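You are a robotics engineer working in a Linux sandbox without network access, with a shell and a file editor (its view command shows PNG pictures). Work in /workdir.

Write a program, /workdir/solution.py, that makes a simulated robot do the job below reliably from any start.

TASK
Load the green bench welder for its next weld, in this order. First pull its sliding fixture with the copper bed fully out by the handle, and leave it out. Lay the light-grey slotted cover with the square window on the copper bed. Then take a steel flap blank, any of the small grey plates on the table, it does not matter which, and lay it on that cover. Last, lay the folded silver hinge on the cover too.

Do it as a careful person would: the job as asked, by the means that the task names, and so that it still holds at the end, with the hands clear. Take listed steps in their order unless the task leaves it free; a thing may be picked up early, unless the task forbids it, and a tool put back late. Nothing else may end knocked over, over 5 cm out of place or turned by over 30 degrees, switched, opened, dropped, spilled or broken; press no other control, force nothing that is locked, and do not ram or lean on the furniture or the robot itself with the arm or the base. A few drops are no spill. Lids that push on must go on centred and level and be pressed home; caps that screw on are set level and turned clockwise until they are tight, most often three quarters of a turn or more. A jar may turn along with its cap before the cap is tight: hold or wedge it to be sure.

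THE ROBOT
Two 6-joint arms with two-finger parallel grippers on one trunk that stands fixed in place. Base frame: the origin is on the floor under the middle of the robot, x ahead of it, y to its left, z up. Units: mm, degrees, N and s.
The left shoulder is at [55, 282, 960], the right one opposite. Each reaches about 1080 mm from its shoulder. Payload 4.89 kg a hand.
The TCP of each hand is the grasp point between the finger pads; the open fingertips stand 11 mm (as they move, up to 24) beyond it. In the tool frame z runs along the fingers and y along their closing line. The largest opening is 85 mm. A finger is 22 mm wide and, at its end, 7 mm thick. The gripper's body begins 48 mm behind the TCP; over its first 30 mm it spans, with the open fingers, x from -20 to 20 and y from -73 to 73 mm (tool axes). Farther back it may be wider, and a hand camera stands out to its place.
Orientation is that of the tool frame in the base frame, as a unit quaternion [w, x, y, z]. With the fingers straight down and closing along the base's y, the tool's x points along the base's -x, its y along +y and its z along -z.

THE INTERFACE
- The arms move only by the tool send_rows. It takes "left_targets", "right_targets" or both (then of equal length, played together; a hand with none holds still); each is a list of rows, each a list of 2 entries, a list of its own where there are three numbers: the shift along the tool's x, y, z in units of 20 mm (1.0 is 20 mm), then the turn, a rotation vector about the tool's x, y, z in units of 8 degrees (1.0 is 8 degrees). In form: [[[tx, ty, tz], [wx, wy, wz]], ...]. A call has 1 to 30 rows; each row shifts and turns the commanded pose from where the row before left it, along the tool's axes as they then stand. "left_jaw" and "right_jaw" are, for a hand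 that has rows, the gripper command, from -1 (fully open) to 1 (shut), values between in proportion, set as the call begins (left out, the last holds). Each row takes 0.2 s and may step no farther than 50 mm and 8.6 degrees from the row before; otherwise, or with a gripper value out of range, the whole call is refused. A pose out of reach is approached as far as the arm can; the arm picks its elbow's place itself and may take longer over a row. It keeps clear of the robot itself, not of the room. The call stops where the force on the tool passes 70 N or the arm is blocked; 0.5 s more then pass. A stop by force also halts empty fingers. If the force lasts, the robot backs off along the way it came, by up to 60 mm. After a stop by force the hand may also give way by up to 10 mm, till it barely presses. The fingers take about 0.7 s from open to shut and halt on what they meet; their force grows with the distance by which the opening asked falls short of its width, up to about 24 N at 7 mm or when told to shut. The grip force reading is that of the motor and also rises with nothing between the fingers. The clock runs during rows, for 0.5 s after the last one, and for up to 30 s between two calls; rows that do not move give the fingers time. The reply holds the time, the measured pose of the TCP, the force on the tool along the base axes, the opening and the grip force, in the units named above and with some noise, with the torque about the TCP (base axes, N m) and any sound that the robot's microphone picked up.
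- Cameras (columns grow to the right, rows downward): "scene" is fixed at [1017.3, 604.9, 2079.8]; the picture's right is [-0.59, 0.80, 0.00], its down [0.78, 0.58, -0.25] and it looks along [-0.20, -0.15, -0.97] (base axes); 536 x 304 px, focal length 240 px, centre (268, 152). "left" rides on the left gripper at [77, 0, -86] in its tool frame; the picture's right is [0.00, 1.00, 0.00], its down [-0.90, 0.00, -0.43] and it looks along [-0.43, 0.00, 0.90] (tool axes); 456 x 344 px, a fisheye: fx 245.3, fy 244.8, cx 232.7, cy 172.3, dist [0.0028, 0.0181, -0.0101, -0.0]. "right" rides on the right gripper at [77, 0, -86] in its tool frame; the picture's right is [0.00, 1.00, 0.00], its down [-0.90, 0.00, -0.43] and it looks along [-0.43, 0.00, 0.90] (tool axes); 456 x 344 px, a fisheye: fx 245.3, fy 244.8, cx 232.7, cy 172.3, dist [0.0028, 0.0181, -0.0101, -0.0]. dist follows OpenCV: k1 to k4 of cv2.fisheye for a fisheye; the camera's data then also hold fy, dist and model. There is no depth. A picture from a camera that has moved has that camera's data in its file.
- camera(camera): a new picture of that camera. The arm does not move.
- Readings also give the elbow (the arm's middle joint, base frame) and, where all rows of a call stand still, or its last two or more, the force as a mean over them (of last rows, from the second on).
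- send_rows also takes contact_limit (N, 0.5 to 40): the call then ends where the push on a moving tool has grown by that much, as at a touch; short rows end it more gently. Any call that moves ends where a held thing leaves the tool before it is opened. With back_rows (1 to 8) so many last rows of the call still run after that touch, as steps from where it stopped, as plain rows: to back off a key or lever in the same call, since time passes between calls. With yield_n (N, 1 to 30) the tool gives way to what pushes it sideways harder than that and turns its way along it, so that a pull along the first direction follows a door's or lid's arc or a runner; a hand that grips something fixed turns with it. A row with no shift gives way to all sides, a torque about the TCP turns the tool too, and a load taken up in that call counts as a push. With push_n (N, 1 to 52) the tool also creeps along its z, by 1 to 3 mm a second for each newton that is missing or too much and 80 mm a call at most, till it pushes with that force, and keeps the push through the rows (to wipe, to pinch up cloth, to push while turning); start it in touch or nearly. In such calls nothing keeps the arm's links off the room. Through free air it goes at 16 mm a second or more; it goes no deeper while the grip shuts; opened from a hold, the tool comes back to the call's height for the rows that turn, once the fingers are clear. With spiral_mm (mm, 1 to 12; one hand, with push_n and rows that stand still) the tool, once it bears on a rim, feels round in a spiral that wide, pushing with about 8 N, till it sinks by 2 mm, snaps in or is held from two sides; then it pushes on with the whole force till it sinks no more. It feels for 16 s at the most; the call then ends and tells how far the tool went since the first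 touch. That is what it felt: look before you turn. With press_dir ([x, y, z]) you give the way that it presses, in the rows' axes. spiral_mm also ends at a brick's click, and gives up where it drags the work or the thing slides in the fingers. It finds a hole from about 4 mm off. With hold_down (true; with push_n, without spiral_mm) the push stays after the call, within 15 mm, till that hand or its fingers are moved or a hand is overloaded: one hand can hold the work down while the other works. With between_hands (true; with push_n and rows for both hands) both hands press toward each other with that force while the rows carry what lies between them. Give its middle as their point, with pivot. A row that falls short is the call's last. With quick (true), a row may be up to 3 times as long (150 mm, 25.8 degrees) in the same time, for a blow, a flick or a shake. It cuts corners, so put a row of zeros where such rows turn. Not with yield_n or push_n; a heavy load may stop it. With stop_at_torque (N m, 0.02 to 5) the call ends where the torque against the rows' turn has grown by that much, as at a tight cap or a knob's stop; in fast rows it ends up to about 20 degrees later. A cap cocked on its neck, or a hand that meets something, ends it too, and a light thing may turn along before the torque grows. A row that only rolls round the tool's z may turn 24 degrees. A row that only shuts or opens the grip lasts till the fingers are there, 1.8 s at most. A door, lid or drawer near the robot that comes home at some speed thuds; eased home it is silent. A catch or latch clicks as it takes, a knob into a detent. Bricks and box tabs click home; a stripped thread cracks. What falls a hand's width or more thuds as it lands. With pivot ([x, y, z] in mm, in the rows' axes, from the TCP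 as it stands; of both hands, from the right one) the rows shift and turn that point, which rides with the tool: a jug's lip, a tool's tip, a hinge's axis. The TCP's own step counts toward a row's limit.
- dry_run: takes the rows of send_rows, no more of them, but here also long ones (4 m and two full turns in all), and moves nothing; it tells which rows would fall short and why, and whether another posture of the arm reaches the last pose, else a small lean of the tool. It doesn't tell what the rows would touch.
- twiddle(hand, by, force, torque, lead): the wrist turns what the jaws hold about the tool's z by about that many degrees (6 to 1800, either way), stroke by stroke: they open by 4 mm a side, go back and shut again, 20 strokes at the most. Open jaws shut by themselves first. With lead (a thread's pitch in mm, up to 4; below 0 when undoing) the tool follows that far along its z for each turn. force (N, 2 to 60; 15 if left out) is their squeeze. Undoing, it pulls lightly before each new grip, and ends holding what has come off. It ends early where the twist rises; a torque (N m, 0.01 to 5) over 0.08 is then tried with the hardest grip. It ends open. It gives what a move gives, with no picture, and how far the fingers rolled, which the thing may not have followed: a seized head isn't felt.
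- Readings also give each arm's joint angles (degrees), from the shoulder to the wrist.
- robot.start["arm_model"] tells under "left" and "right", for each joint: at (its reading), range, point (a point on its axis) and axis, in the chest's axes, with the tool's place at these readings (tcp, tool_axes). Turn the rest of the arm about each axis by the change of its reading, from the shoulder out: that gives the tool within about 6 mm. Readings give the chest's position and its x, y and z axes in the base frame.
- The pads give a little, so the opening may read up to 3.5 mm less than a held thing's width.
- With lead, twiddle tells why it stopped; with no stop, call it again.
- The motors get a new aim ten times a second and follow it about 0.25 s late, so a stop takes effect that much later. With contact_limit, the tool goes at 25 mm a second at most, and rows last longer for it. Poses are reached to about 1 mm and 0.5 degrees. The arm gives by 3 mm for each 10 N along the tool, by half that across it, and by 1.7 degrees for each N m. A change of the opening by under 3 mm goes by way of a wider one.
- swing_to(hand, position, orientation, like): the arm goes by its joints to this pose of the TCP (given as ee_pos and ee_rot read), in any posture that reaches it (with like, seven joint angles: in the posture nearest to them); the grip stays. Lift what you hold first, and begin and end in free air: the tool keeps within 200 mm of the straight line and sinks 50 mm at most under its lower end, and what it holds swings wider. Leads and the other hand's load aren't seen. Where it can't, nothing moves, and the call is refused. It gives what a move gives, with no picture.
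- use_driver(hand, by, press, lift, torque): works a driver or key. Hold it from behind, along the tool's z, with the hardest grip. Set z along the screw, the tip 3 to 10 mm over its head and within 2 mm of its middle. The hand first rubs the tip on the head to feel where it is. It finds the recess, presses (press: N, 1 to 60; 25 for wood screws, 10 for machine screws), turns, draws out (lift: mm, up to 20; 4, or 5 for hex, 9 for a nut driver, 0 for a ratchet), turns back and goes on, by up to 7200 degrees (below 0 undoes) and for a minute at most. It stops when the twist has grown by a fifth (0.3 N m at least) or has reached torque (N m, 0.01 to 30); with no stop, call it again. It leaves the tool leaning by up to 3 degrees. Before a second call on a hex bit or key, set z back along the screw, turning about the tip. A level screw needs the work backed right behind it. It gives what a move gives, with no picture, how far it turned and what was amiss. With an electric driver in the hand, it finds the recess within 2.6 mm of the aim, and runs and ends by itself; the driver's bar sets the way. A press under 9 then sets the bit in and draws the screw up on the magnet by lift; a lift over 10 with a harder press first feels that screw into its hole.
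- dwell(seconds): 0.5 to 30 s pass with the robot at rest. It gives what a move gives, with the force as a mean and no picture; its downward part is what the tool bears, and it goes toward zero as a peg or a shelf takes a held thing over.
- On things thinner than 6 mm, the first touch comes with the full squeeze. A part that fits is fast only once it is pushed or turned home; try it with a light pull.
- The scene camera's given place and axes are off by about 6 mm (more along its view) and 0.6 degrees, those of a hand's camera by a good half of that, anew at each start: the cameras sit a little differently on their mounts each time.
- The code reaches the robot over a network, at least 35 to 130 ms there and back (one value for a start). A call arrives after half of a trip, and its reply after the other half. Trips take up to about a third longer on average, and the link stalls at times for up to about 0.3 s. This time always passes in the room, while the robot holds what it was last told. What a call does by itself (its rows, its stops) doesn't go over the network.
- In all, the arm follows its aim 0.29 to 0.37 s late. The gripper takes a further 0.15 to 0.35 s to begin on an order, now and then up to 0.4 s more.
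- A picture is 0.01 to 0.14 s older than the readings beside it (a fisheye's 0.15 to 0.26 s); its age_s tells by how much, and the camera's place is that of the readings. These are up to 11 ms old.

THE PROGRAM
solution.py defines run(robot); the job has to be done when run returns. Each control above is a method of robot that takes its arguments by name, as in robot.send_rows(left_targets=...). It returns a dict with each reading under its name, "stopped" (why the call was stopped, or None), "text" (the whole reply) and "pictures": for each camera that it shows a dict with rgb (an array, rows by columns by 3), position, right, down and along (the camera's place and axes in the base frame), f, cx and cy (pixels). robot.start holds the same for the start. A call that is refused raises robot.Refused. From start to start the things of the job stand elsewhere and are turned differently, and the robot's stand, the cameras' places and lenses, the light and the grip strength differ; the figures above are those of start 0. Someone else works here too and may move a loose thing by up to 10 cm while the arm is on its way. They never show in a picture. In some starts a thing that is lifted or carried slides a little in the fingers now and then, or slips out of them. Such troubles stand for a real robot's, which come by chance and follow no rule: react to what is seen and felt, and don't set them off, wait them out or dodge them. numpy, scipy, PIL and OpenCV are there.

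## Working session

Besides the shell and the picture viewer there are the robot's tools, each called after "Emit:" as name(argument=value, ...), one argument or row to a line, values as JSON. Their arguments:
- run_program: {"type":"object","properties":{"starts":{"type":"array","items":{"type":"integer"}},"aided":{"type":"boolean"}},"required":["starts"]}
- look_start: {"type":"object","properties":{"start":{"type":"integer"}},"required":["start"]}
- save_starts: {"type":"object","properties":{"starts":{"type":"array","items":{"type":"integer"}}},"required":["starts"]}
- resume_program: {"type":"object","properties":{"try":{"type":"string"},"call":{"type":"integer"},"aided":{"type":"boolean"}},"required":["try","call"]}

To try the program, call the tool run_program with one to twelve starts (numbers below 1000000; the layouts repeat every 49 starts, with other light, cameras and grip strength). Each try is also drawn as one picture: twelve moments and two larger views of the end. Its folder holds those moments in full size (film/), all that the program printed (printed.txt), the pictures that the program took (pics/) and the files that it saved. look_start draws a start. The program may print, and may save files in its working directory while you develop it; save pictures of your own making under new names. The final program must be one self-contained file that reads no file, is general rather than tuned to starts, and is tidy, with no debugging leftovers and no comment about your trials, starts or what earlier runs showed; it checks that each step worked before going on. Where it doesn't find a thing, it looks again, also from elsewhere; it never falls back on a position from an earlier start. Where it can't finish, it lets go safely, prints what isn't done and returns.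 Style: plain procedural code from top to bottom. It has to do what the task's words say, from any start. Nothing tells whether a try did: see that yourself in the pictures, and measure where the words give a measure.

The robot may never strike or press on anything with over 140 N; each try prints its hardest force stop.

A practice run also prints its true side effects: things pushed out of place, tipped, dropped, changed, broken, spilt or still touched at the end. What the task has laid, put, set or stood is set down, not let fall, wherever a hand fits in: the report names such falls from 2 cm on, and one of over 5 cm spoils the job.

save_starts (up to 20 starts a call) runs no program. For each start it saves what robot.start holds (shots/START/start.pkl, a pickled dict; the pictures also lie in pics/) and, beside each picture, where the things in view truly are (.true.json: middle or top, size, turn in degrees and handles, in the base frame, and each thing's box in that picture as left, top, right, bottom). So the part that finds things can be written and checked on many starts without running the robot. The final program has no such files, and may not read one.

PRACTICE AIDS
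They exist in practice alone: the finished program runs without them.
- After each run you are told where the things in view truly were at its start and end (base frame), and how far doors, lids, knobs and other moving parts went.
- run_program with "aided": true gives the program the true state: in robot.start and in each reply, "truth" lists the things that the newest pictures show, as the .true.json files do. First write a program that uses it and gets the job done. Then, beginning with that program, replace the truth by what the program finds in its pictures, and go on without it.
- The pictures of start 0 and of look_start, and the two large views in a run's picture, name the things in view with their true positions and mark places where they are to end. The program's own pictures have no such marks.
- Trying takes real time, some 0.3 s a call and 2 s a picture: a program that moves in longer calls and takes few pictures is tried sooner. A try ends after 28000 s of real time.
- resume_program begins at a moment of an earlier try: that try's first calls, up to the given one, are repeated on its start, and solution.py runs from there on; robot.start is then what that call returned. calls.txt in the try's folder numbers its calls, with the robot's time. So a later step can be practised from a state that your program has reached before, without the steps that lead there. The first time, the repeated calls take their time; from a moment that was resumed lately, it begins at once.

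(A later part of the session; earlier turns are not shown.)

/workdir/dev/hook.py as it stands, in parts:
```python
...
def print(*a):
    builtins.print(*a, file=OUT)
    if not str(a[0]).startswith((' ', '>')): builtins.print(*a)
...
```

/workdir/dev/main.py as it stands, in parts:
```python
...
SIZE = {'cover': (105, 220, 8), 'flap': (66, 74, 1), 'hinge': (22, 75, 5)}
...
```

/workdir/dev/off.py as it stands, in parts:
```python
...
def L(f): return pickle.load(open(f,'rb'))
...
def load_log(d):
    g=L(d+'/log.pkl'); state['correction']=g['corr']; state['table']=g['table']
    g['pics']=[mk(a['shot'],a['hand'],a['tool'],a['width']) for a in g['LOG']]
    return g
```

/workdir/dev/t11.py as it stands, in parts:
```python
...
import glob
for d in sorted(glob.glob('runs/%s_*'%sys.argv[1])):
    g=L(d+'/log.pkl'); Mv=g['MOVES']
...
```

```bash
cd /workdir && cat > dev/t33.py <<'E'
from off import *
import glob
for d in sorted(sum([glob.glob('runs/%s_*'%a) for a in sys.argv[1:]],[])):
    g=L(d+'/log.pkl'); T={}
    for e in g['LOG'][-4:]: T.update(e['truth'])
    n=np.array(T['fixture']['top']); t=open(d+'/trace.txt').read()
    F=max(norm(m['reply'][m['hand']+'_force']) for m in g['MOVES'])
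    ms=[float(l.split('match ')[1][:5]) for l in t.splitlines() if ' OK match' in l and 'fit flap' in l]
    print(d[5:],' '.join('%s %s t%s'%(k[0],(np.array(T[k]['centre'])-n).astype(int).tolist(),T[k].get('tilt')) for k in SIZE if k in T).replace(', ',' '),'| takes',[t.count(h+','+k+' #') //1 for k in SIZE for h in ('take:right',)],'L',t.count('take:left'),'pulls',t.count('> pull'),'NO',t.count(' NO match'),'Fmax %.0f'%F,'flapmin',min(ms))
E
python3 dev/t33.py 028
```

```text
028_start0 c [-1 -1 4] t0 f [11 -17 9] t0 h [-39 -18 11] t0 | takes [1, 1, 1] L 1 pulls 1 NO 0 Fmax 12 flapmin 0.45
028_start11 c [-1 -2 4] t0 f [17 -44 9] t0 h [-36 -18 11] t0 | takes [1, 1, 1] L 0 pulls 1 NO 0 Fmax 12 flapmin 0.39
028_start13 c [-1 -2 4] t0 f [13 -19 9] t0 h [-34 -18 11] t0 | takes [1, 1, 1] L 1 pulls 1 NO 0 Fmax 15 flapmin 0.38
028_start27 c [-1 -2 4] t0 f [13 -18 9] t0 h [-35 -18 11] t0 | takes [1, 1, 1] L 0 pulls 1 NO 0 Fmax 15 flapmin 0.44
028_start29 c [0 1 4] t0 f [15 -14 9] t0 h [-37 -18 11] t0 | takes [1, 1, 2] L 1 pulls 1 NO 0 Fmax 12 flapmin 0.43
028_start30 c [-1 -2 4] t0 f [12 -31 9] t0 h [-38 -18 11] t0 | takes [1, 2, 1] L 1 pulls 1 NO 0 Fmax 13 flapmin 0.43
028_start31 c [-1 -2 4] t0 f [12 -45 9] t0 h [-40 -18 11] t0 | takes [1, 1, 1] L 1 pulls 1 NO 0 Fmax 12 flapmin 0.37
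028_start32 c [-1 -2 4] t0 f [12 -18 9] t0 h [-36 -19 11] t0 | takes [1, 1, 1] L 1 pulls 1 NO 0 Fmax 12 flapmin 0.48
028_start33 c [-1 -2 4] t0 f [12 -18 9] t0 h [-36 -17 11] t0 | takes [1, 1, 1] L 1 pulls 1 NO 0 Fmax 13 flapmin 0.43
028_start34 c [-1 -2 4] t0 f [12 -18 9] t0 h [-42 -18 11] t0 | takes [1, 1, 1] L 1 pulls 1 NO 0 Fmax 14 flapmin 0.44
```

View /workdir/runs/028_start31/film.png

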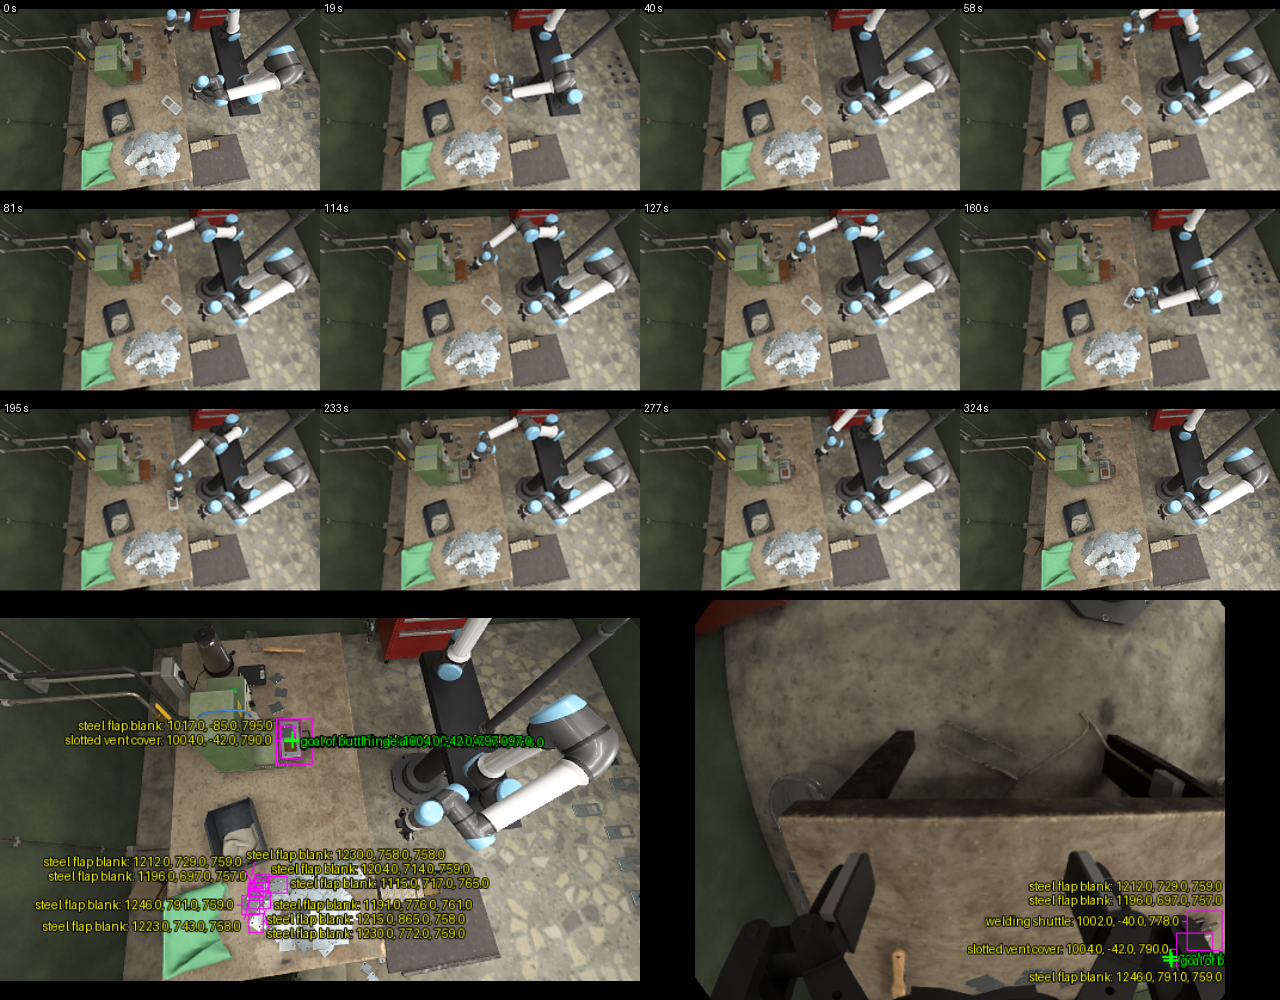

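```bash
cd /workdir && cp dev/main.py solution.py && awk 'length>120' solution.py | wc -l && wc -l solution.py && grep -n -i -E "truth|open\(|pickle|debug|trial|start [0-9]|run [0-9]" solution.py; python3 -c "import ast;ast.parse(open('solution.py').read());print('ok')"; sed -n 1,420p solution.py
```

```text
0
1054 solution.py
ok
"""Load the bench welder: pull its fixture out, lay the cover on the copper bed, then a flap blank and the hinge on it.

Lengths are in mm and angles in degrees. A pose is a 4 x 4 matrix in the base frame. A part's origin is the middle of
its underside; the fixture's origin is the middle of the copper bed, with x pointing into the welder, and the welder's
pose is that of the fixture while it is pushed in. Things are found by matching their edges in the hand cameras.
"""
from itertools import combinations, product

import cv2
import numpy as np
from numpy.linalg import inv, norm
from scipy.optimize import least_squares, linprog
from scipy.spatial.transform import Rotation

DOWN = np.diag([-1.0, 1.0, -1.0])
STILL = [[0, 0, 0], [0, 0, 0]]
SIDE = {'left': 1, 'right': -1}
SIZE = {'cover': (105, 220, 8), 'flap': (66, 74, 1), 'hinge': (22, 75, 5)}
OPENING = {'cover': 36, 'flap': 80, 'hinge': 83}     # fingers round the part
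HELD = {'cover': 19, 'flap': 73.5, 'hinge': 75}      # width of the part between the fingers
SQUEEZE = {'cover': 0, 'flap': 70.5, 'hinge': 71.5}  # opening asked for; a hard squeeze rides over the thin parts
BEARING = {'cover': -2, 'flap': 4, 'hinge': 0}       # how far the hand goes on down once the fingertips touch
CLEARANCE = {'cover': 25, 'flap': 6, 'hinge': 6}     # under a carried part; the long cover may sag
HOVER = {'cover': 12, 'flap': 6, 'hinge': 6}         # under a part that is being lined up
ENTRY = {'cover': (-190, 0), 'flap': (-130, -110), 'hinge': (-105, -115)}  # from where it is carried onto the fixture
LEAST_MATCH = {'cover': 0.45, 'flap': 0.2, 'hinge': 0.3, 'fixture': 0.4}   # for a thing seen from close by
TCP_TO_CAMERA = (0, -32.5, -110.8)  # in the camera's axes, as built
BED_HEIGHT = 36                     # over the table
HANDLE = (-110, 0, -9)              # in the fixture's frame
STROKE = 105
FLAT = (10, 10, 0.001, 0.001, 0.001, 10)  # how free a fit leaves a pose's three shifts and three turns
PINCHED = (10, 10, 0.3, 0.05, 3, 10)
LOOSE = (10, 10, 3, 3, 3, 10)
QUADRANTS = (-180, -90, 0, 90, 180)

state = {}  # robot, readings, table height, camera corrections, what is held or lost, pictures of the fixture in order
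where = {}  # latest known pose of the fixture and of each part


class Trouble(Exception):
    """A step did not work out."""


# ---------------------------------------------------------------- geometry

def turn(axis, angle):
    return Rotation.from_euler(axis, angle, degrees=True).as_matrix()


def frame(position, rotation=np.eye(3)):
    pose = np.eye(4)
    pose[:3, :3], pose[:3, 3] = rotation, position
    return pose


def twist(values):
    return frame(values[:3], Rotation.from_rotvec(values[3:6], degrees=True).as_matrix())


def apply(pose, points):
    return np.asarray(points, float) @ pose[:3, :3].T + pose[:3, 3]


def raised(pose, height):
    return frame([0, 0, height]) @ pose


def tipped(pose, point, turns):
    """The pose turned by a rotation vector, in its own axes, about one of its points."""
    return pose @ frame(point) @ twist([0, 0, 0, *turns]) @ inv(frame(point))


def rotvec(pose):
    return Rotation.from_matrix(pose[:3, :3]).as_rotvec(degrees=True)


def yaw_of(pose):
    return np.degrees(np.arctan2(-pose[0, 1], pose[1, 1]))


def levelled(pose, height):
    return frame([*pose[:2, 3], height], turn('z', yaw_of(pose)))


def wrap(angle):
    return (angle + 180) % 360 - 180


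def attitude(yaw, lean=0, roll=0):
    """Fingers down, turned by yaw; lean tips the hand about its closing line, camera side down, and roll across it."""
    return turn('z', yaw) @ turn('x', roll) @ turn('y', -lean) @ DOWN


def fingertip(opening):
    """How far the fingertips stand beyond the TCP."""
    return np.sqrt(57 ** 2 - (opening / 2 - 6) ** 2) - 32.8


def footprint(name, pose):
    """Points all over a part's underside."""
    x, y = np.meshgrid(*(np.linspace(-size / 2, size / 2, size // 6) for size in SIZE[name][:2]))
    return apply(pose, np.c_[x.ravel(), y.ravel(), 0 * x.ravel()])


def gap(points, box):
    """Level distance of each point from a box, which is (pose of the middle of its top, half length, half width)."""
    local = apply(inv(box[0]), points)[..., :2]
    return norm(np.maximum(np.abs(local) - box[1:], 0), axis=-1)


def part_box(name):
    x, y, z = SIZE[name]
    return where[name] @ frame([0, 0, z]), x / 2, y / 2


def other_part_boxes(name):
    return [part_box(other) for other in SIZE if other != name and other in where]


def fixture_boxes(fixture):
    """The sliding plate, its handle, the bed and the blocks round the bed."""
    boxes = [(60, 0, -5, 130, 130), (-92, 0, -5, 22, 54), (0, 0, 0, 55, 113)]
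    for side in (-1, 1):
        boxes += [(0, 117.3 * side, 5, 30, 5.6), (-59.8, 85 * side, 5, 5.7, 14.2), (59.8, 85 * side, 5, 5.7, 14.2)]
    return [(fixture @ frame(box[:3]), *box[3:]) for box in boxes]


def obstacles(name):
    """Boxes round all that a part has to pass over or may lie on: the other parts, the fixture, the welder's foot."""
    foot = where['welder'] @ frame([120, 0, -5]), 200, 150
    return other_part_boxes(name) + fixture_boxes(where['fixture']) + [foot]


def near_fixture(name, fixture, distance):
    return any(gap(footprint(name, where[name]), box).min() < distance for box in fixture_boxes(fixture))


def rides(name):
    """Whether the part lies on top of the fixture, clear of the handle, and so goes along with it."""
    points = apply(inv(where['fixture']), footprint(name, where[name]))
    return points[:, 0].min() > -90 and points[:, 2].min() > -8


def resting(name, pose):
    """The pose of a part that has come down at that place: as low as the things under it let its middle sink."""
    x, y, _ = footprint(name, np.eye(4)).T
    plane, bounds = np.c_[x, y, np.ones_like(x)], [(-0.7, 0.7), (-0.7, 0.7), (None, None)]
    rest = levelled(pose, 0)
    for _ in range(2):
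        points = footprint(name, rest)
        floors = [np.where(gap(points, box) > 0, state['table'], box[0][2, 3]) for box in obstacles(name)]
        slope_x, slope_y, height = linprog([0, 0, 1], -plane, -np.max(floors, axis=0), bounds=bounds).x
        rest = tipped(levelled(pose, height), [0, 0, 0], np.degrees(np.arcsin([slope_y, -slope_x, 0])))
    return rest


# ---------------------------------------------------------------- edge models

def edge(start, end, z, sign=0, spacing=3.0):
    """Points (x, y, z, normal x, normal y, sign) along an edge; sign 1 says that the normal's side is brighter."""
    start, end = np.array(start, float), np.array(end, float)
    count = max(1, round(norm(end - start) / spacing))
    along = (end - start) / norm(end - start)
    return [[*(start + (end - start) * (i + 0.5) / count), z, along[1], -along[0], sign] for i in range(count)]


def rectangle(x0, x1, y0, y1, z, sign=0, corner=0, spacing=3.0):
    """The four edges, normals outward, without the corners."""
    return (edge((x0 + corner, y0), (x1 - corner, y0), z, sign, spacing)
            + edge((x1, y0 + corner), (x1, y1 - corner), z, sign, spacing)
            + edge((x1 - corner, y1), (x0 + corner, y1), z, sign, spacing)
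            + edge((x0, y1 - corner), (x0, y0 + corner), z, sign, spacing))


def hole(x, y, z, radius):
    angles = np.radians(np.arange(0, 360, 45))
    return [[x + radius * np.cos(a), y + radius * np.sin(a), z, np.cos(a), np.sin(a), 1] for a in angles]


def edge_models():
    cover = rectangle(-51.8, 51.8, -109.5, 109.5, 7, 0, 12, 4) + rectangle(-33.7, 33.7, -78.3, -1.3, 8, 1, 4)
    cover += hole(-26, -93.5, 8, 3.7)
    for x in (np.arange(10) - 4.5) * 7.62:
        for y in (25, 53, 81):
            cover += rectangle(x - 1.1, x + 1.1, y - 9.8, y + 9.8, 8, 1, spacing=7)
    flap = rectangle(-33, 33, -37, 37, 1, 0, 2, 2)
    hinge = rectangle(-11, 7, -37.5, 37.5, 5, 0, 1, 2.5) + edge((11, -37), (11, 37), 3, 0, 5)
    for y in (-26, 0, 26):
        hinge += hole(-3.3, y, 5, 2)
    fixture = edge((-70, -128), (-70, 128), -5) + edge((-55.5, -66), (-55.5, 66), -4)
    fixture += edge((-113.7, -38), (-113.7, 38), -9, 0, 2) + edge((-105.3, -38), (-105.3, 38), -9, 0, 2)
    for side in (-1, 1):
        fixture += edge((-98, 45.5 * side), (-74, 45.5 * side), -9) + edge((-98, 54.3 * side), (-74, 54.3 * side), -9)
        fixture += edge((-66, 130 * side), (60, 130 * side), -5) + edge((-28, 122.9 * side), (28, 122.9 * side), 4)
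        fixture += rectangle(-65.5, -54.1, 85 * side - 14.2, 85 * side + 14.2, 4, 0, 2, 2)
        fixture += edge((65.5, 73 * side), (65.5, 97 * side), 4, 0, 2)
    return {'cover': np.array(cover), 'flap': np.array(flap), 'hinge': np.array(hinge), 'fixture': np.array(fixture)}


EDGES = edge_models()
PLAIN = {'cover': np.array([[x, y] for x in (-45, -41, 41, 45) for y in range(-95, 96, 5)]),  # points with no edge
         'flap': np.array([[x, y] for x in range(-30, 31, 2) for y in range(-34, 35, 2)]),
         'hinge': np.array([[x, y] for x in range(-7, 4, 2) for y in (-33, -20, -16, -12, -8, 8, 12, 16, 20, 33)]),
         'fixture': np.zeros((0, 2))}


# ---------------------------------------------------------------- arm motion

def reading(hand, name):
    return state['reply'][hand + '_' + name]


def tool(hand):
    w, x, y, z = reading(hand, 'ee_rot')
    return frame(reading(hand, 'ee_pos'), Rotation.from_quat([x, y, z, w]).as_matrix())


def arm(hand, pose):
    """For a tool pose: the reach to spare, the last joint's angle and the heading of the arm."""
    wrist = apply(pose, [0, 0, -242]) - state['chest'] - [60, 420 * SIDE[hand], 0]
    heading = np.arctan2(wrist[1], wrist[0]) + np.arcsin(134 * SIDE[hand] / max(norm(wrist[:2]), 134))
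    across = np.array([-np.sin(heading), np.cos(heading), 0])
    link = np.cross(pose[:3, 2], across)
    forearm_end = wrist - 100 * link / norm(link)
    spare = 817 - norm(forearm_end - across * (forearm_end @ across))
    return spare, np.degrees(np.arctan2(across @ pose[:3, 0], across @ pose[:3, 1])), np.degrees(heading)


def in_reach(hand, pose, margin=8):
    spare, roll, _ = arm(hand, pose)
    return spare > margin and abs(roll) < 160


def coordinates(hand, pose):
    """Position, yaw and lean of a tool pose, with the yaw counted the way the wrist has to turn."""
    _, roll, heading = arm(hand, pose)
    upright = pose[:3, :3] @ DOWN
    _, _, z, w = Rotation.from_matrix(upright).as_quat()
    yaw = heading - roll + wrap(np.degrees(2 * np.arctan2(z, w)) - heading + roll)
    return np.r_[pose[:3, 3], yaw, rotvec(turn('z', -yaw) @ upright)[:2]]


def path(hand, start, end, step=40.0):
    """Poses on the straight way from start to end; a part held level stays level."""
    first, last = coordinates(hand, start), coordinates(hand, end)
    count = int(max(norm(last[:3] - first[:3]) / step, norm(last[3:] - first[3:]) / max(step / 5.2, 2))) + 1
    return [frame(c[:3], turn('z', c[3]) @ twist([0, 0, 0, c[4], c[5], 0])[:3, :3] @ DOWN)
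            for c in np.linspace(first, last, count + 1)[1:]]


def send(hand, rows, opening=None, **limits):
    """Plays the rows; returns why they stopped short, or None."""
    if opening is not None:
        limits[hand + '_jaw'] = 1 - 2 * opening / 85
    for first in range(0, len(rows), 30):
        state['reply'] = state['robot'].send_rows(**{hand + '_targets': rows[first:first + 30]}, **limits)
        if state['reply']['stopped']:
            return state['reply']['stopped']
    return None


def play(hand, poses, opening=None, **limits):
    """Moves the tool through the poses; returns why it stopped short, or None."""
    steps = [inv(a) @ b for a, b in zip([tool(hand)] + poses, poses)]
    rows = [[(step[:3, 3] / 20).tolist(), (rotvec(step) / 8).tolist()] for step in steps]
    return send(hand, rows + [STILL], opening, **limits)


def follow(hand, poses, opening=None):
    """Moves through free air, where any stop is a trouble."""
    stopped = play(hand, poses, opening)
    if stopped:
        raise Trouble(stopped)


def settle(hand, target, within=0.8):
    """Brings the tool exactly to a pose nearby."""
    for _ in range(3):
        follow(hand, path(hand, tool(hand), target, 15))
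        error = inv(tool(hand)) @ target
        if norm(error[:3, 3]) < within and norm(rotvec(error)) < within / 2:
            break


def feel(hand, shift, force):
    """Moves slowly until the tool touches something; returns whether it did."""
    start = tool(hand)
    stopped = play(hand, path(hand, start, frame(shift) @ start, 2), contact_limit=force)
    return stopped is not None


def travel(hand, target, opening=85):
    """Takes the empty hand to a pose over everything on the table, with the other hand out of its way."""
    other = 'left' if hand == 'right' else 'right'
    if tool(other)[1, 3] * SIDE[other] < 480:
        park(other)
    start, poses = tool(hand), []
    stops = [start, target]
    if norm(target[:2, 3] - start[:2, 3]) > 15 or norm(rotvec(inv(start) @ target)) > 10:
        stops[1:1] = [raised(pose, max(0, state['table'] + 105 - pose[2, 3])) for pose in stops]
    for first, last in zip(stops, stops[1:]):
        poses += path(hand, first, last)
    follow(hand, poses, opening)


def park(hand):
    start = tool(hand)
    above = raised(start, max(0, state['table'] + 105 - start[2, 3]))
    aside = frame([540, 520 * SIDE[hand], state['table'] + 230], attitude(0))
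    follow(hand, path(hand, start, above) + path(hand, above, aside))


# ---------------------------------------------------------------- pictures

def camera_pose(pic):
    return pic['given'] @ state['correction'][pic['hand']]


def project(pic, points):
    """Pixels of base-frame points in a fisheye picture."""
    x, y, z = np.moveaxis(apply(inv(camera_pose(pic)), points), -1, 0)
    radius = np.hypot(x, y) + 1e-9
    angle = np.arctan2(radius, z)
    scale = angle * np.polyval([*pic['dist'][::-1], 1], angle ** 2) / radius
    return np.stack([x * scale, y * scale], -1) * pic['focal'] + pic['centre']


def rays(pic, pixels):
    """Directions, in the camera's axes, in which the pixels look."""
    plane = (pixels - pic['centre']) / pic['focal']
    radius = norm(plane, axis=-1, keepdims=True) + 1e-9
    angle = radius
    for _ in range(8):
        angle = radius / np.polyval([*pic['dist'][::-1], 1], angle ** 2)
    return np.concatenate([plane / radius * np.sin(angle), np.cos(angle)], -1)


def sample(pic, points):
    """The picture's values at a grid of base-frame points, and which of them are in plain view."""
    pixels = project(pic, points).astype(np.float32)
    return (cv2.remap(pic['image'], pixels, None, cv2.INTER_CUBIC, borderMode=cv2.BORDER_REPLICATE),
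            cv2.remap(pic['clear'], pixels, None, cv2.INTER_NEAREST) > 0)


def picture(hand):
    """A hand camera's picture as log brightness and two colour differences, with the gripper masked out."""
    shot = state['robot'].camera(camera=hand)['pictures'][hand]
    axes = Rotation.from_matrix(np.array([shot['right'], shot['down'], shot['along']]).T).as_matrix()
    opponent = np.array([[1 / 3, 1 / 3, 1 / 3], [1, 0, -1], [-0.5, 1, -0.5]], np.float32)
    pic = {'hand': hand, 'given': frame(tool(hand)[:3, 3], axes) @ frame(TCP_TO_CAMERA), 'dist': list(shot['dist']),
           'focal': np.array([shot['f'], shot['fy']]), 'centre': np.array([shot['cx'], shot['cy']]),
           'image': np.log(shot['rgb'].astype(np.float32) + 20) @ opponent.T}
    clear = np.zeros(shot['rgb'].shape[:2], np.uint8)
    clear[2:-20, 4:-4] = 1
    half = reading(hand, 'grip_width') / 2
    tip = fingertip(2 * half)
    for side in (-1, 1):
        pad = [[x, side * y, z] for x in (-12, 12) for y in (half - 0.5, half + 9) for z in (tip + 0.5, tip - 38)]
        links = [[x, side * y, z] for x in (-20, 20)
                 for y, z in ((half + 2, tip - 44), (half + 20, tip - 40), (75, -55), (75, -80), (10, -80))]
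        for solid in (pad, links):
            pixels = project(pic, apply(tool(hand), solid)).astype(np.int32)
            cv2.fillConvexPoly(clear, cv2.convexHull(pixels), 0)
    pic['clear'] = cv2.erode(clear, np.ones((5, 5), np.uint8))
    return pic


def look(hand, point, rotation, distance):
    """A picture with the point well ahead of the fingers, from as near that distance as the arm reaches."""
    pose = frame(point, rotation) @ frame(np.array([-77, 0, 86]) - distance * np.array([-0.3, 0, 0.954]))
    while arm(hand, pose)[0] < 15:
        heading = np.radians(arm(hand, pose)[2])
        pose = frame([-10 * np.cos(heading), -10 * np.sin(heading), 0]) @ pose
    travel(hand, pose)
    return picture(hand)


def plane_grid(pose, half, step):
    x, y = np.meshgrid(np.arange(-half[0], half[0], step), np.arange(-half[1], half[1], step))
    return apply(pose, np.stack([x, y, 0 * x], -1))


# ---------------------------------------------------------------- camera calibration

def grain_matches(pics, centre, reach):
    """Patches of the table's grain seen in two pictures, as rows of (picture, picture, pixel, pixel)."""
    step, half = 0.9, 18
    span = int(reach / step)
    grid = plane_grid(frame([*centre, state['table']]), (130, 150), step)
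    grains, usable, matches = [], [], []
    for pic in pics:
        image, clear = sample(pic, grid)
        grain = cv2.GaussianBlur(image[..., 0], (0, 0), 1.2) - cv2.GaussianBlur(image[..., 0], (0, 0), 6)
        grains.append(np.clip(grain, -0.05, 0.05))
        bare = (clear & (np.abs(grain) < 0.2)).astype(np.uint8)
        usable.append(cv2.erode(bare, np.ones((2 * half + 1,) * 2, np.uint8)))
    border = half + span
    cells = list(product(*(range(border, size - border, 24) for size in grid.shape[:2])))
    for (i, j), (v, u) in product(combinations(range(len(pics)), 2), cells):
        if not (usable[i][v, u] and usable[j][v, u]):
            continue
        patch = grains[i][v - half:v + half + 1, u - half:u + half + 1]
        window = grains[j][v - border:v + border + 1, u - border:u + border + 1]
        score = cv2.matchTemplate(window, patch, cv2.TM_CCOEFF_NORMED)
        _, best, _, (a, b) = cv2.minMaxLoc(score)
        if best > 0.6 and 0 < min(a, b) and max(a, b) < 2 * span:
            shift = np.array([a + peak(*score[b, a - 1:a + 2]) - span, b + peak(*score[b - 1:b + 2, a]) - span, 0])
            matches.append([i, j, *project(pics[i], grid[v, u]), *project(pics[j], grid[v, u] + shift * step)])
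    return np.array(matches).reshape(-1, 6)


def peak(before, top, after):
    """Where, between three samples, their parabola peaks."""
    return np.clip(0.5 * (before - after) / np.minimum(before - 2 * top + after, -1e-9), -0.5, 0.5)


def grain_errors(values, cameras, directions):
    """How far apart the two sightings of each patch fall on the table, for a camera correction and a table height."""
    poses = cameras @ twist(values)
    along = np.einsum('...ij,...j->...i', poses[..., :3, :3], directions)
```

```bash
cd /workdir && sed -n 420,760p solution.py
```

```text
    along = np.einsum('...ij,...j->...i', poses[..., :3, :3], directions)
    hits = poses[..., :2, 3] + along[..., :2] * (values[6] - poses[..., 2:3, 3]) / along[..., 2:]
    return (hits[:, 0] - hits[:, 1]).ravel()


def solve_mount(hand, pics, centre):
    """Finds how the camera really sits on the hand, and the table's height; returns whether the views agree."""
    values = np.r_[np.zeros(6), state['table']]
    for reach in (16, 4):
        matches = grain_matches(pics, centre, reach)
        if len(matches) < 100:
            return False
        cameras = np.array([pic['given'] for pic in pics])[matches[:, :2].astype(int)]
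        directions = rays(pics[0], matches[:, 2:].reshape(-1, 2, 2))
        for loss in ('soft_l1', 'cauchy'):
            values = least_squares(grain_errors, values, loss=loss, f_scale=0.4, args=(cameras, directions)).x
        state['correction'][hand], state['table'] = twist(values), values[6]
    return np.median(np.abs(grain_errors(values, cameras, directions))) < 0.5


def calibrate(hand, wide):
    """Looks at one stretch of table from many sides and distances, in addition to the wide pictures."""
    centre, pics = (750, 230 * SIDE[hand]), list(wide)
    for extra in (0, 25):
        for yaw, lean, distance in ((0, 0, 300), (-70, 0, 200), (-70, 25, 170), (0, 28, 220), (0, 0, 170),
                                    (90, 28, 170), (90, 5, 220)):
            rotation = attitude(-SIDE[hand] * (yaw + extra), lean)
            pics.append(look(hand, [*centre, state['table']], rotation, distance + extra))
        if solve_mount(hand, pics, centre):
            return
    raise Trouble('the %s camera could not be calibrated' % hand)


# ---------------------------------------------------------------- matching models to pictures

def edge_field(pics, grid):
    """The edges on a plane, averaged over the pictures: direction (a doubled angle), clearness, and whether in view."""
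    total, count = np.zeros((*grid.shape[:2], 4)), np.zeros((*grid.shape[:2], 1))
    for pic in pics:
        image, clear = sample(pic, grid)
        down, right = np.gradient(cv2.GaussianBlur(image, (0, 0), 0.8), axis=(0, 1))
        field = ((right + 1j * down) ** 2).sum(-1)
        field /= np.abs(field) + 0.03 ** 2
        weight = (clear / norm(grid - camera_pose(pic)[:3, 3], axis=-1) ** 4)[..., None]
        total += weight * np.dstack([field.real, field.imag, np.abs(field), clear])
        count += weight
    return (total / (count + 1e-30)).astype(np.float32)


def template(name, edges, yaw, step, radius):
    """The weights with which the layers of an edge field count for some edges of a thing turned by yaw."""
    spin = np.exp(1j * np.radians(yaw))
    normals = ((edges[:, 3] + 1j * edges[:, 4]) * spin) ** 2 / len(EDGES[name])
    weights = np.zeros((2 * radius + 1, 2 * radius + 1, 4), np.float32)
    layers = ((edges, normals.real), (edges, normals.imag), (PLAIN[name], -1 / max(len(PLAIN[name]), 1)),
              (edges, 1 / len(EDGES[name])))
    for layer, (points, values) in enumerate(layers):
        cells = np.rint((points[:, 0] + 1j * points[:, 1]) * spin / step) + radius * (1 + 1j)
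        np.add.at(weights[..., layer], (cells.imag.astype(int), cells.real.astype(int)), values)
    return weights


def search(name, pics, middle, half, step, yaws, barred=(), before=()):
    """The best match for a thing in the plane of middle, within half of it and outside the barred boxes, and its pose.

    A match is 1 where all edges in view are clear and the plain faces show none. Edges that the pictures from before
    show too do not count.
    """
    radius = int(norm(EDGES[name][:, :2], axis=1).max() / step) + 2
    ground = plane_grid(middle, np.add(half, radius * step), step)
    levels = []
    for level in np.unique(EDGES[name][:, 2] // 3):
        edges = EDGES[name][EDGES[name][:, 2] // 3 == level]
        grid = ground + middle[:3, 2] * np.median(edges[:, 2])
        field = edge_field(pics, grid)
        field[..., :2] -= edge_field(before, grid)[..., :2]
        levels.append((edges, field))
    places = ground[radius:-radius, radius:-radius]
    allowed = np.ones(places.shape[:2], bool)
    for box in barred:
        allowed &= gap(places, box) > 0
    best, pose = -np.inf, None
    for yaw in yaws:
        total, in_view = 0, 0
        for edges, field in levels:
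            weights = template(name, edges, yaw, step, radius)
            total += cv2.matchTemplate(field[..., :3], weights[..., :3], cv2.TM_CCORR)
            in_view += cv2.matchTemplate(field[..., 3], weights[..., 3], cv2.TM_CCORR)
        match = np.where(allowed, total / np.maximum(in_view, 0.6), -1)
        cell = np.unravel_index(match.argmax(), match.shape)
        if match[cell] > best:
            best, pose = match[cell], frame(places[cell], middle[:3, :3] @ turn('z', yaw))
    return best, pose


def sight_edges(name, pose, pic, span):
    """Looks across each model edge in view for the nearest clear one in the picture.

    Returns the model points, the normals of the planes through the camera and the edges found (scaled to pixels),
    the points' offsets from these planes, and the edges' strengths.
    """
    edges, eye = EDGES[name], camera_pose(pic)[:3, 3]
    points, normals = apply(pose, edges[:, :3]), edges[:, 3:5] @ pose[:3, :2].T
    offsets = np.linspace(-span, span, 2 * int(span / 0.25) + 1)
    image, clear = sample(pic, points[:, None] + offsets[:, None] * normals[:, None])
    slope = np.gradient(cv2.GaussianBlur(image, (0, 1), 1.5, sigmaY=0.01), offsets, axis=1)
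    strength = np.where(edges[:, 5:] > 0, slope[..., 0], norm(slope, axis=-1))
    top = (strength[:, 1:-1] >= strength[:, :-2]) & (strength[:, 1:-1] > strength[:, 2:])
    index = 1 + (top * np.tanh(strength[:, 1:-1] / 0.1) * (1 - 0.6 * (offsets[1:-1] / span) ** 2)).argmax(1)
    rows = np.arange(len(edges))
    found = offsets[index] + peak(*(strength[rows, index + k] for k in (-1, 0, 1))) * (offsets[1] - offsets[0])
    planes = np.cross(points + found[:, None] * normals - eye, np.cross(pose[:3, 2], normals))
    planes *= pic['focal'][0] / (norm(planes, axis=1) * norm(points - eye, axis=1))[:, None]
    strength = strength[rows, index] * top[rows, index - 1]
    seen = clear.all(1)
    return points[seen], planes[seen], (planes * (points - eye)).sum(1)[seen], strength[seen]


def fit(name, pose, pics, freedom):
    """Refines a pose so that the model's edges lie on the pictures'."""
    guess, freedom = pose, np.array(freedom, float)
    for span in (3, 2.5, 2, 2, 2):
        found = [sight_edges(name, pose, pic, span) for pic in pics]
        points, planes, errors, strength = map(np.concatenate, zip(*found))
        planes = planes @ pose[:3, :3]
        jacobian = np.c_[planes, np.radians(np.cross(apply(inv(pose), points), planes))]
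        drift = inv(guess) @ pose
        drift, change = np.r_[drift[:3, 3], rotvec(drift)], np.zeros(6)
        for scale in (span, span / 2, span / 3, span / 3):
            weights = np.clip(strength / 0.04, 0, 1) / (1 + ((errors + jacobian @ change) / scale) ** 2)
            change = -np.linalg.solve(jacobian.T * weights @ jacobian + np.diag(freedom ** -2),
                                      jacobian.T * weights @ errors + drift / freedom ** 2)
        pose = pose @ twist(change)
    return pose


def confirm(name, pics, candidates, freedom, least, before=()):
    """Refines the best few search results; returns the best pose, or None if its match is below the least."""
    best = None
    for _, pose in sorted(candidates, key=lambda found: -found[0])[:4]:
        pose = fit(name, pose, pics, freedom)
        match = search(name, pics, pose, (2, 2), 1.0, [0], before=before)[0]
        if match > least:
            best, least = pose, match
    return best


def measure(name, pics, guesses, freedom=FLAT, half=(14, 14), least=None):
    """The pose of a thing that should be near one of the guesses, or None if it is not there."""
    yaws = np.arange(-8, 9, 1 if name in ('cover', 'fixture') else 2)
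    candidates = [search(name, pics, guess, half, 1.0, yaws) for guess in guesses]
    return confirm(name, pics, candidates, freedom, least or LEAST_MATCH[name])


def spot(name, pics, planes, half, freedom=FLAT, barred=(), before=(), yaws=QUADRANTS):
    """The pose of a part that lies in one of the planes, turned by any angle in the range of yaws, or None."""
    step, pitch = (2.0, 3) if name == 'cover' else (1.5, 5)
    candidates = [search(name, pics, plane, half, step, np.arange(first, last, pitch), barred, before)
                  for plane in planes for first, last in zip(yaws, yaws[1:])]
    return confirm(name, pics, candidates, freedom, 0.22 if before else 0.36, before)


# ---------------------------------------------------------------- finding things

def survey(hand, yaw=0):
    """Pictures of the hand's half of the working area, from high up."""
    return [look(hand, [x, y, state['table']], attitude(yaw, lean), 330)
            for y in ((450, 200) if hand == 'left' else (-20, -290)) for x, lean in ((640, 0), (880, 20))]


def view_fixture():
    """Pictures of the fixture from the front and from the side."""
    fixture = where['fixture']
    return [look('right', apply(fixture, point), fixture[:3, :3] @ rotation, 220)
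            for point, rotation in (([0, 0, 0], attitude(0, 28)), ([-20, 0, 0], attitude(75, 25, -15)))]


def note_fixture(pose):
    """Notes where the fixture now is, and with it the parts that lie on it."""
    for name in SIZE:
        if name in where and rides(name):
            where[name] = pose @ inv(where['fixture']) @ where[name]
    where['fixture'] = pose


def measure_fixture(pics, half=(STROKE, 14)):
    pose = measure('fixture', pics, [where['fixture']], LOOSE, half)
    if pose is None:
        raise Trouble('the fixture is not where it was expected')
    note_fixture(levelled(pose, pose[2, 3]))


def spot_fixture(pics):
    """Searches all that the hands can reach ahead of the robot."""
    ahead = frame([1020, 0, state['table'] + BED_HEIGHT])
    return confirm('fixture', pics, [search('fixture', pics, ahead, (150, 300), 2.0, np.arange(-20, 21, 2))], FLAT, 0.4)


def spot_on_table(name, pics, middle=None):
    """Searches the table in front of the welder, or only the part of it round the middle."""
    barred = [(where['welder'] @ frame([150, 0, 0]), 300, 700), fixture_boxes(where['fixture'])[0]]
    if name != 'cover' and 'cover' in where:
        barred.append(part_box('cover'))
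    half = (190, 540) if middle is None else (150, 150)
    middle = apply(where['welder'], [-340, 80, 0]) if middle is None else middle
    return spot(name, pics, [frame([*middle[:2], state['table']])], half, barred=barred)


def spot_at_fixture(name, yaw):
    """Searches what has changed at the fixture for the part, which may lie flat or lean on something."""
    pics = view_fixture()
    measure_fixture(pics)
    last, shifts = where[name], np.arange(-80, 81, 16)
    pics += [look('right', [*last[:2, 3], state['table']], attitude(yaw + side, 25), 230) for side in (0, 60)]
    planes = [resting(name, frame([x, y, 0]) @ last) for x in shifts for y in shifts]
    yaws = (-30, 31) if name == 'cover' else QUADRANTS
    return spot(name, pics, planes, (9, 9), LOOSE, before=state['in order'], yaws=yaws)


def sightings(name):
    """Looks for a part again and again: round where it last was, from several sides, then all over the table."""
    if name in where:
        last = where[name][:3, 3]
        hand = 'left' if last[1] > 120 else 'right'
        for yaw in (0, -45):
            if state['in order'] and near_fixture(name, where['fixture'], 70):
                yield spot_at_fixture(name, yaw)
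            pic = look(hand, [*last[:2], state['table']], attitude(yaw * SIDE[hand], 15), 320)
            yield spot_on_table(name, [pic], last)
    for yaw in (0, 40):
        yield spot_on_table(name, survey('left', yaw) + survey('right', yaw))


def seek(name):
    for pose in sightings(name):
        if pose is not None:
            where[name] = pose
            state['lost'].discard(name)
            return
    raise Trouble('the %s was not found' % name)


def find_everything():
    """Calibrates the hand cameras and finds the welder's fixture and the three parts."""
    pics = []
    for hand in SIDE:
        wide = survey(hand)
        calibrate(hand, wide)
        pics += wide
    pose = spot_fixture(pics)
    if pose is None:
        pose = spot_fixture(survey('left', 40) + survey('right', 40))
    if pose is None:
        raise Trouble('the fixture was not found')
    where['fixture'] = pose
    measure_fixture(view_fixture(), (40, 50))
    where['welder'] = where['fixture']
    for name in SIZE:
        pose = spot_on_table(name, pics)
        if pose is None:
            state['lost'].add(name)
        else:
            where[name] = pose
    return True


# ---------------------------------------------------------------- planning grips

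def fingers_at(point, rotation, opening):
    """The tool's pose with the camera-side edge of the fingertips at the point."""
    return frame(point, rotation) @ frame([-11, 0, -fingertip(opening)])


def grips(name, final):
    """Tool poses in the part's frame for holding it, best first. The final ones serve for laying it on the fixture."""
    if name != 'cover':
        ways = [(0, 0, yaw, lean, 0) for lean in (25, 30, 35, 40, 12) for yaw in (0, 180)]
    else:
        ways = [(43, -10, -90, lean, roll) for roll in (0, -12) for lean in (30, 35)]
        if not final:
            ways = [(x, y, yaw, lean, roll) for roll in (0, -16, 16) for lean in (0, 25) for x in (43, -43)
                    for y, yaw in ((-8, -90), (-29, 90))] + ways
    return [fingers_at([x, y, 0], attitude(*angles), HELD[name]) for x, y, *angles in ways]


def workable(hand, name, pose, opening):
    """Whether the hand reaches a pose at the part and, with that opening, is clear of everything else."""
    half, tip = opening / 2, fingertip(opening)
    points = [[x, side * y, z] for side in (-1, 1) for x in (-11, 0, 11)
              for y, z in ((half, tip), (half + 8, tip), (half + 10, tip - 20), (half + 24, tip - 38), (73, -48))]
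    points = apply(pose, points + [[x, y, -80] for x in (55, 95) for y in (-22, 22)])
    head = where['welder'] @ frame([150, 0, 400]), 195, 330
    return in_reach(hand, raised(pose, 15)) and points[:, 2].min() > state['table'] - 2 and not any(
        ((gap(points, box) < 3) & (points[:, 2] < box[0][2, 3] - 2)).any() for box in obstacles(name) + [head])


def plan(name, hands, goals, final):
    """The first hand, grip and goal with which the part can be both taken and laid down, or None."""
    for grip in grips(name, final):
        able = [hand for hand in hands if workable(hand, name, where[name] @ grip, OPENING[name])]
        for goal in goals:
            for hand in able:
                if workable(hand, name, goal @ grip, OPENING[name]):
                    return hand, grip, goal
    return None


def fixture_out():
    return where['welder'] @ frame([-STROKE, 0, 0])


def free_spots(name):
    """Places on the table, nearest first, out of the fixture's way, where the right hand gets its final grip."""
    boxes = other_part_boxes(name) + fixture_boxes(fixture_out())[:2]
    height = state['table'] - where['welder'][2, 3]
    spots = [where['welder'] @ frame([x, y, height], turn('z', yaw)) for x in range(-395, -239, 22)
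             for y in range(-300, 421, 30) for yaw in ([180] if name == 'cover' else [0, 180])]
    spots.sort(key=lambda pose: norm(pose[:2, 3] - where[name][:2, 3]))
    final = grips(name, True)[:2]
    return [pose for pose in spots if all(gap(footprint(name, pose), box).min() > 30 for box in boxes)
            and any(in_reach('right', pose @ grip, 40) for grip in final)]


def goals_on_fixture(name):
    """Where a part is to be laid, best first. The cover comes in with its far edge up, which also saves reach."""
    if name == 'cover':
        seated = where['fixture'] @ frame([0, 0, 0], turn('z', 180))
        return [tipped(seated, [SIZE[name][0] / 2, 0, 0], [0, tilt, 0]) for tilt in (4, 5.5, 7, 8.5, 10, 13)]
    top = where['cover'] @ frame([0, 0, SIZE['cover'][2]])
    if name == 'flap':
        return [top @ frame([-13, y, 0], turn('z', yaw)) for y in (16, 30, 44, 56, 66) for yaw in (0, 180)]
    spots = [(x, y, 0) for x in (35, 40, -35, -40) for y in (16, 38, 60)] + [(41, -40, 0), (0, -94, 90), (0, 94, 90)]
    goals = [top @ frame([x, y, 0], turn('z', yaw + flip)) for x, y, yaw in spots for flip in (0, 180)]
    return [goal for goal in goals if gap(footprint(name, goal), part_box('flap')).min() > 3]


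# ---------------------------------------------------------------- handling parts

def holding(hand, name):
    return abs(reading(hand, 'grip_width') - HELD[name]) < 3.5 and reading(hand, 'grasp_force') > 1.2
```

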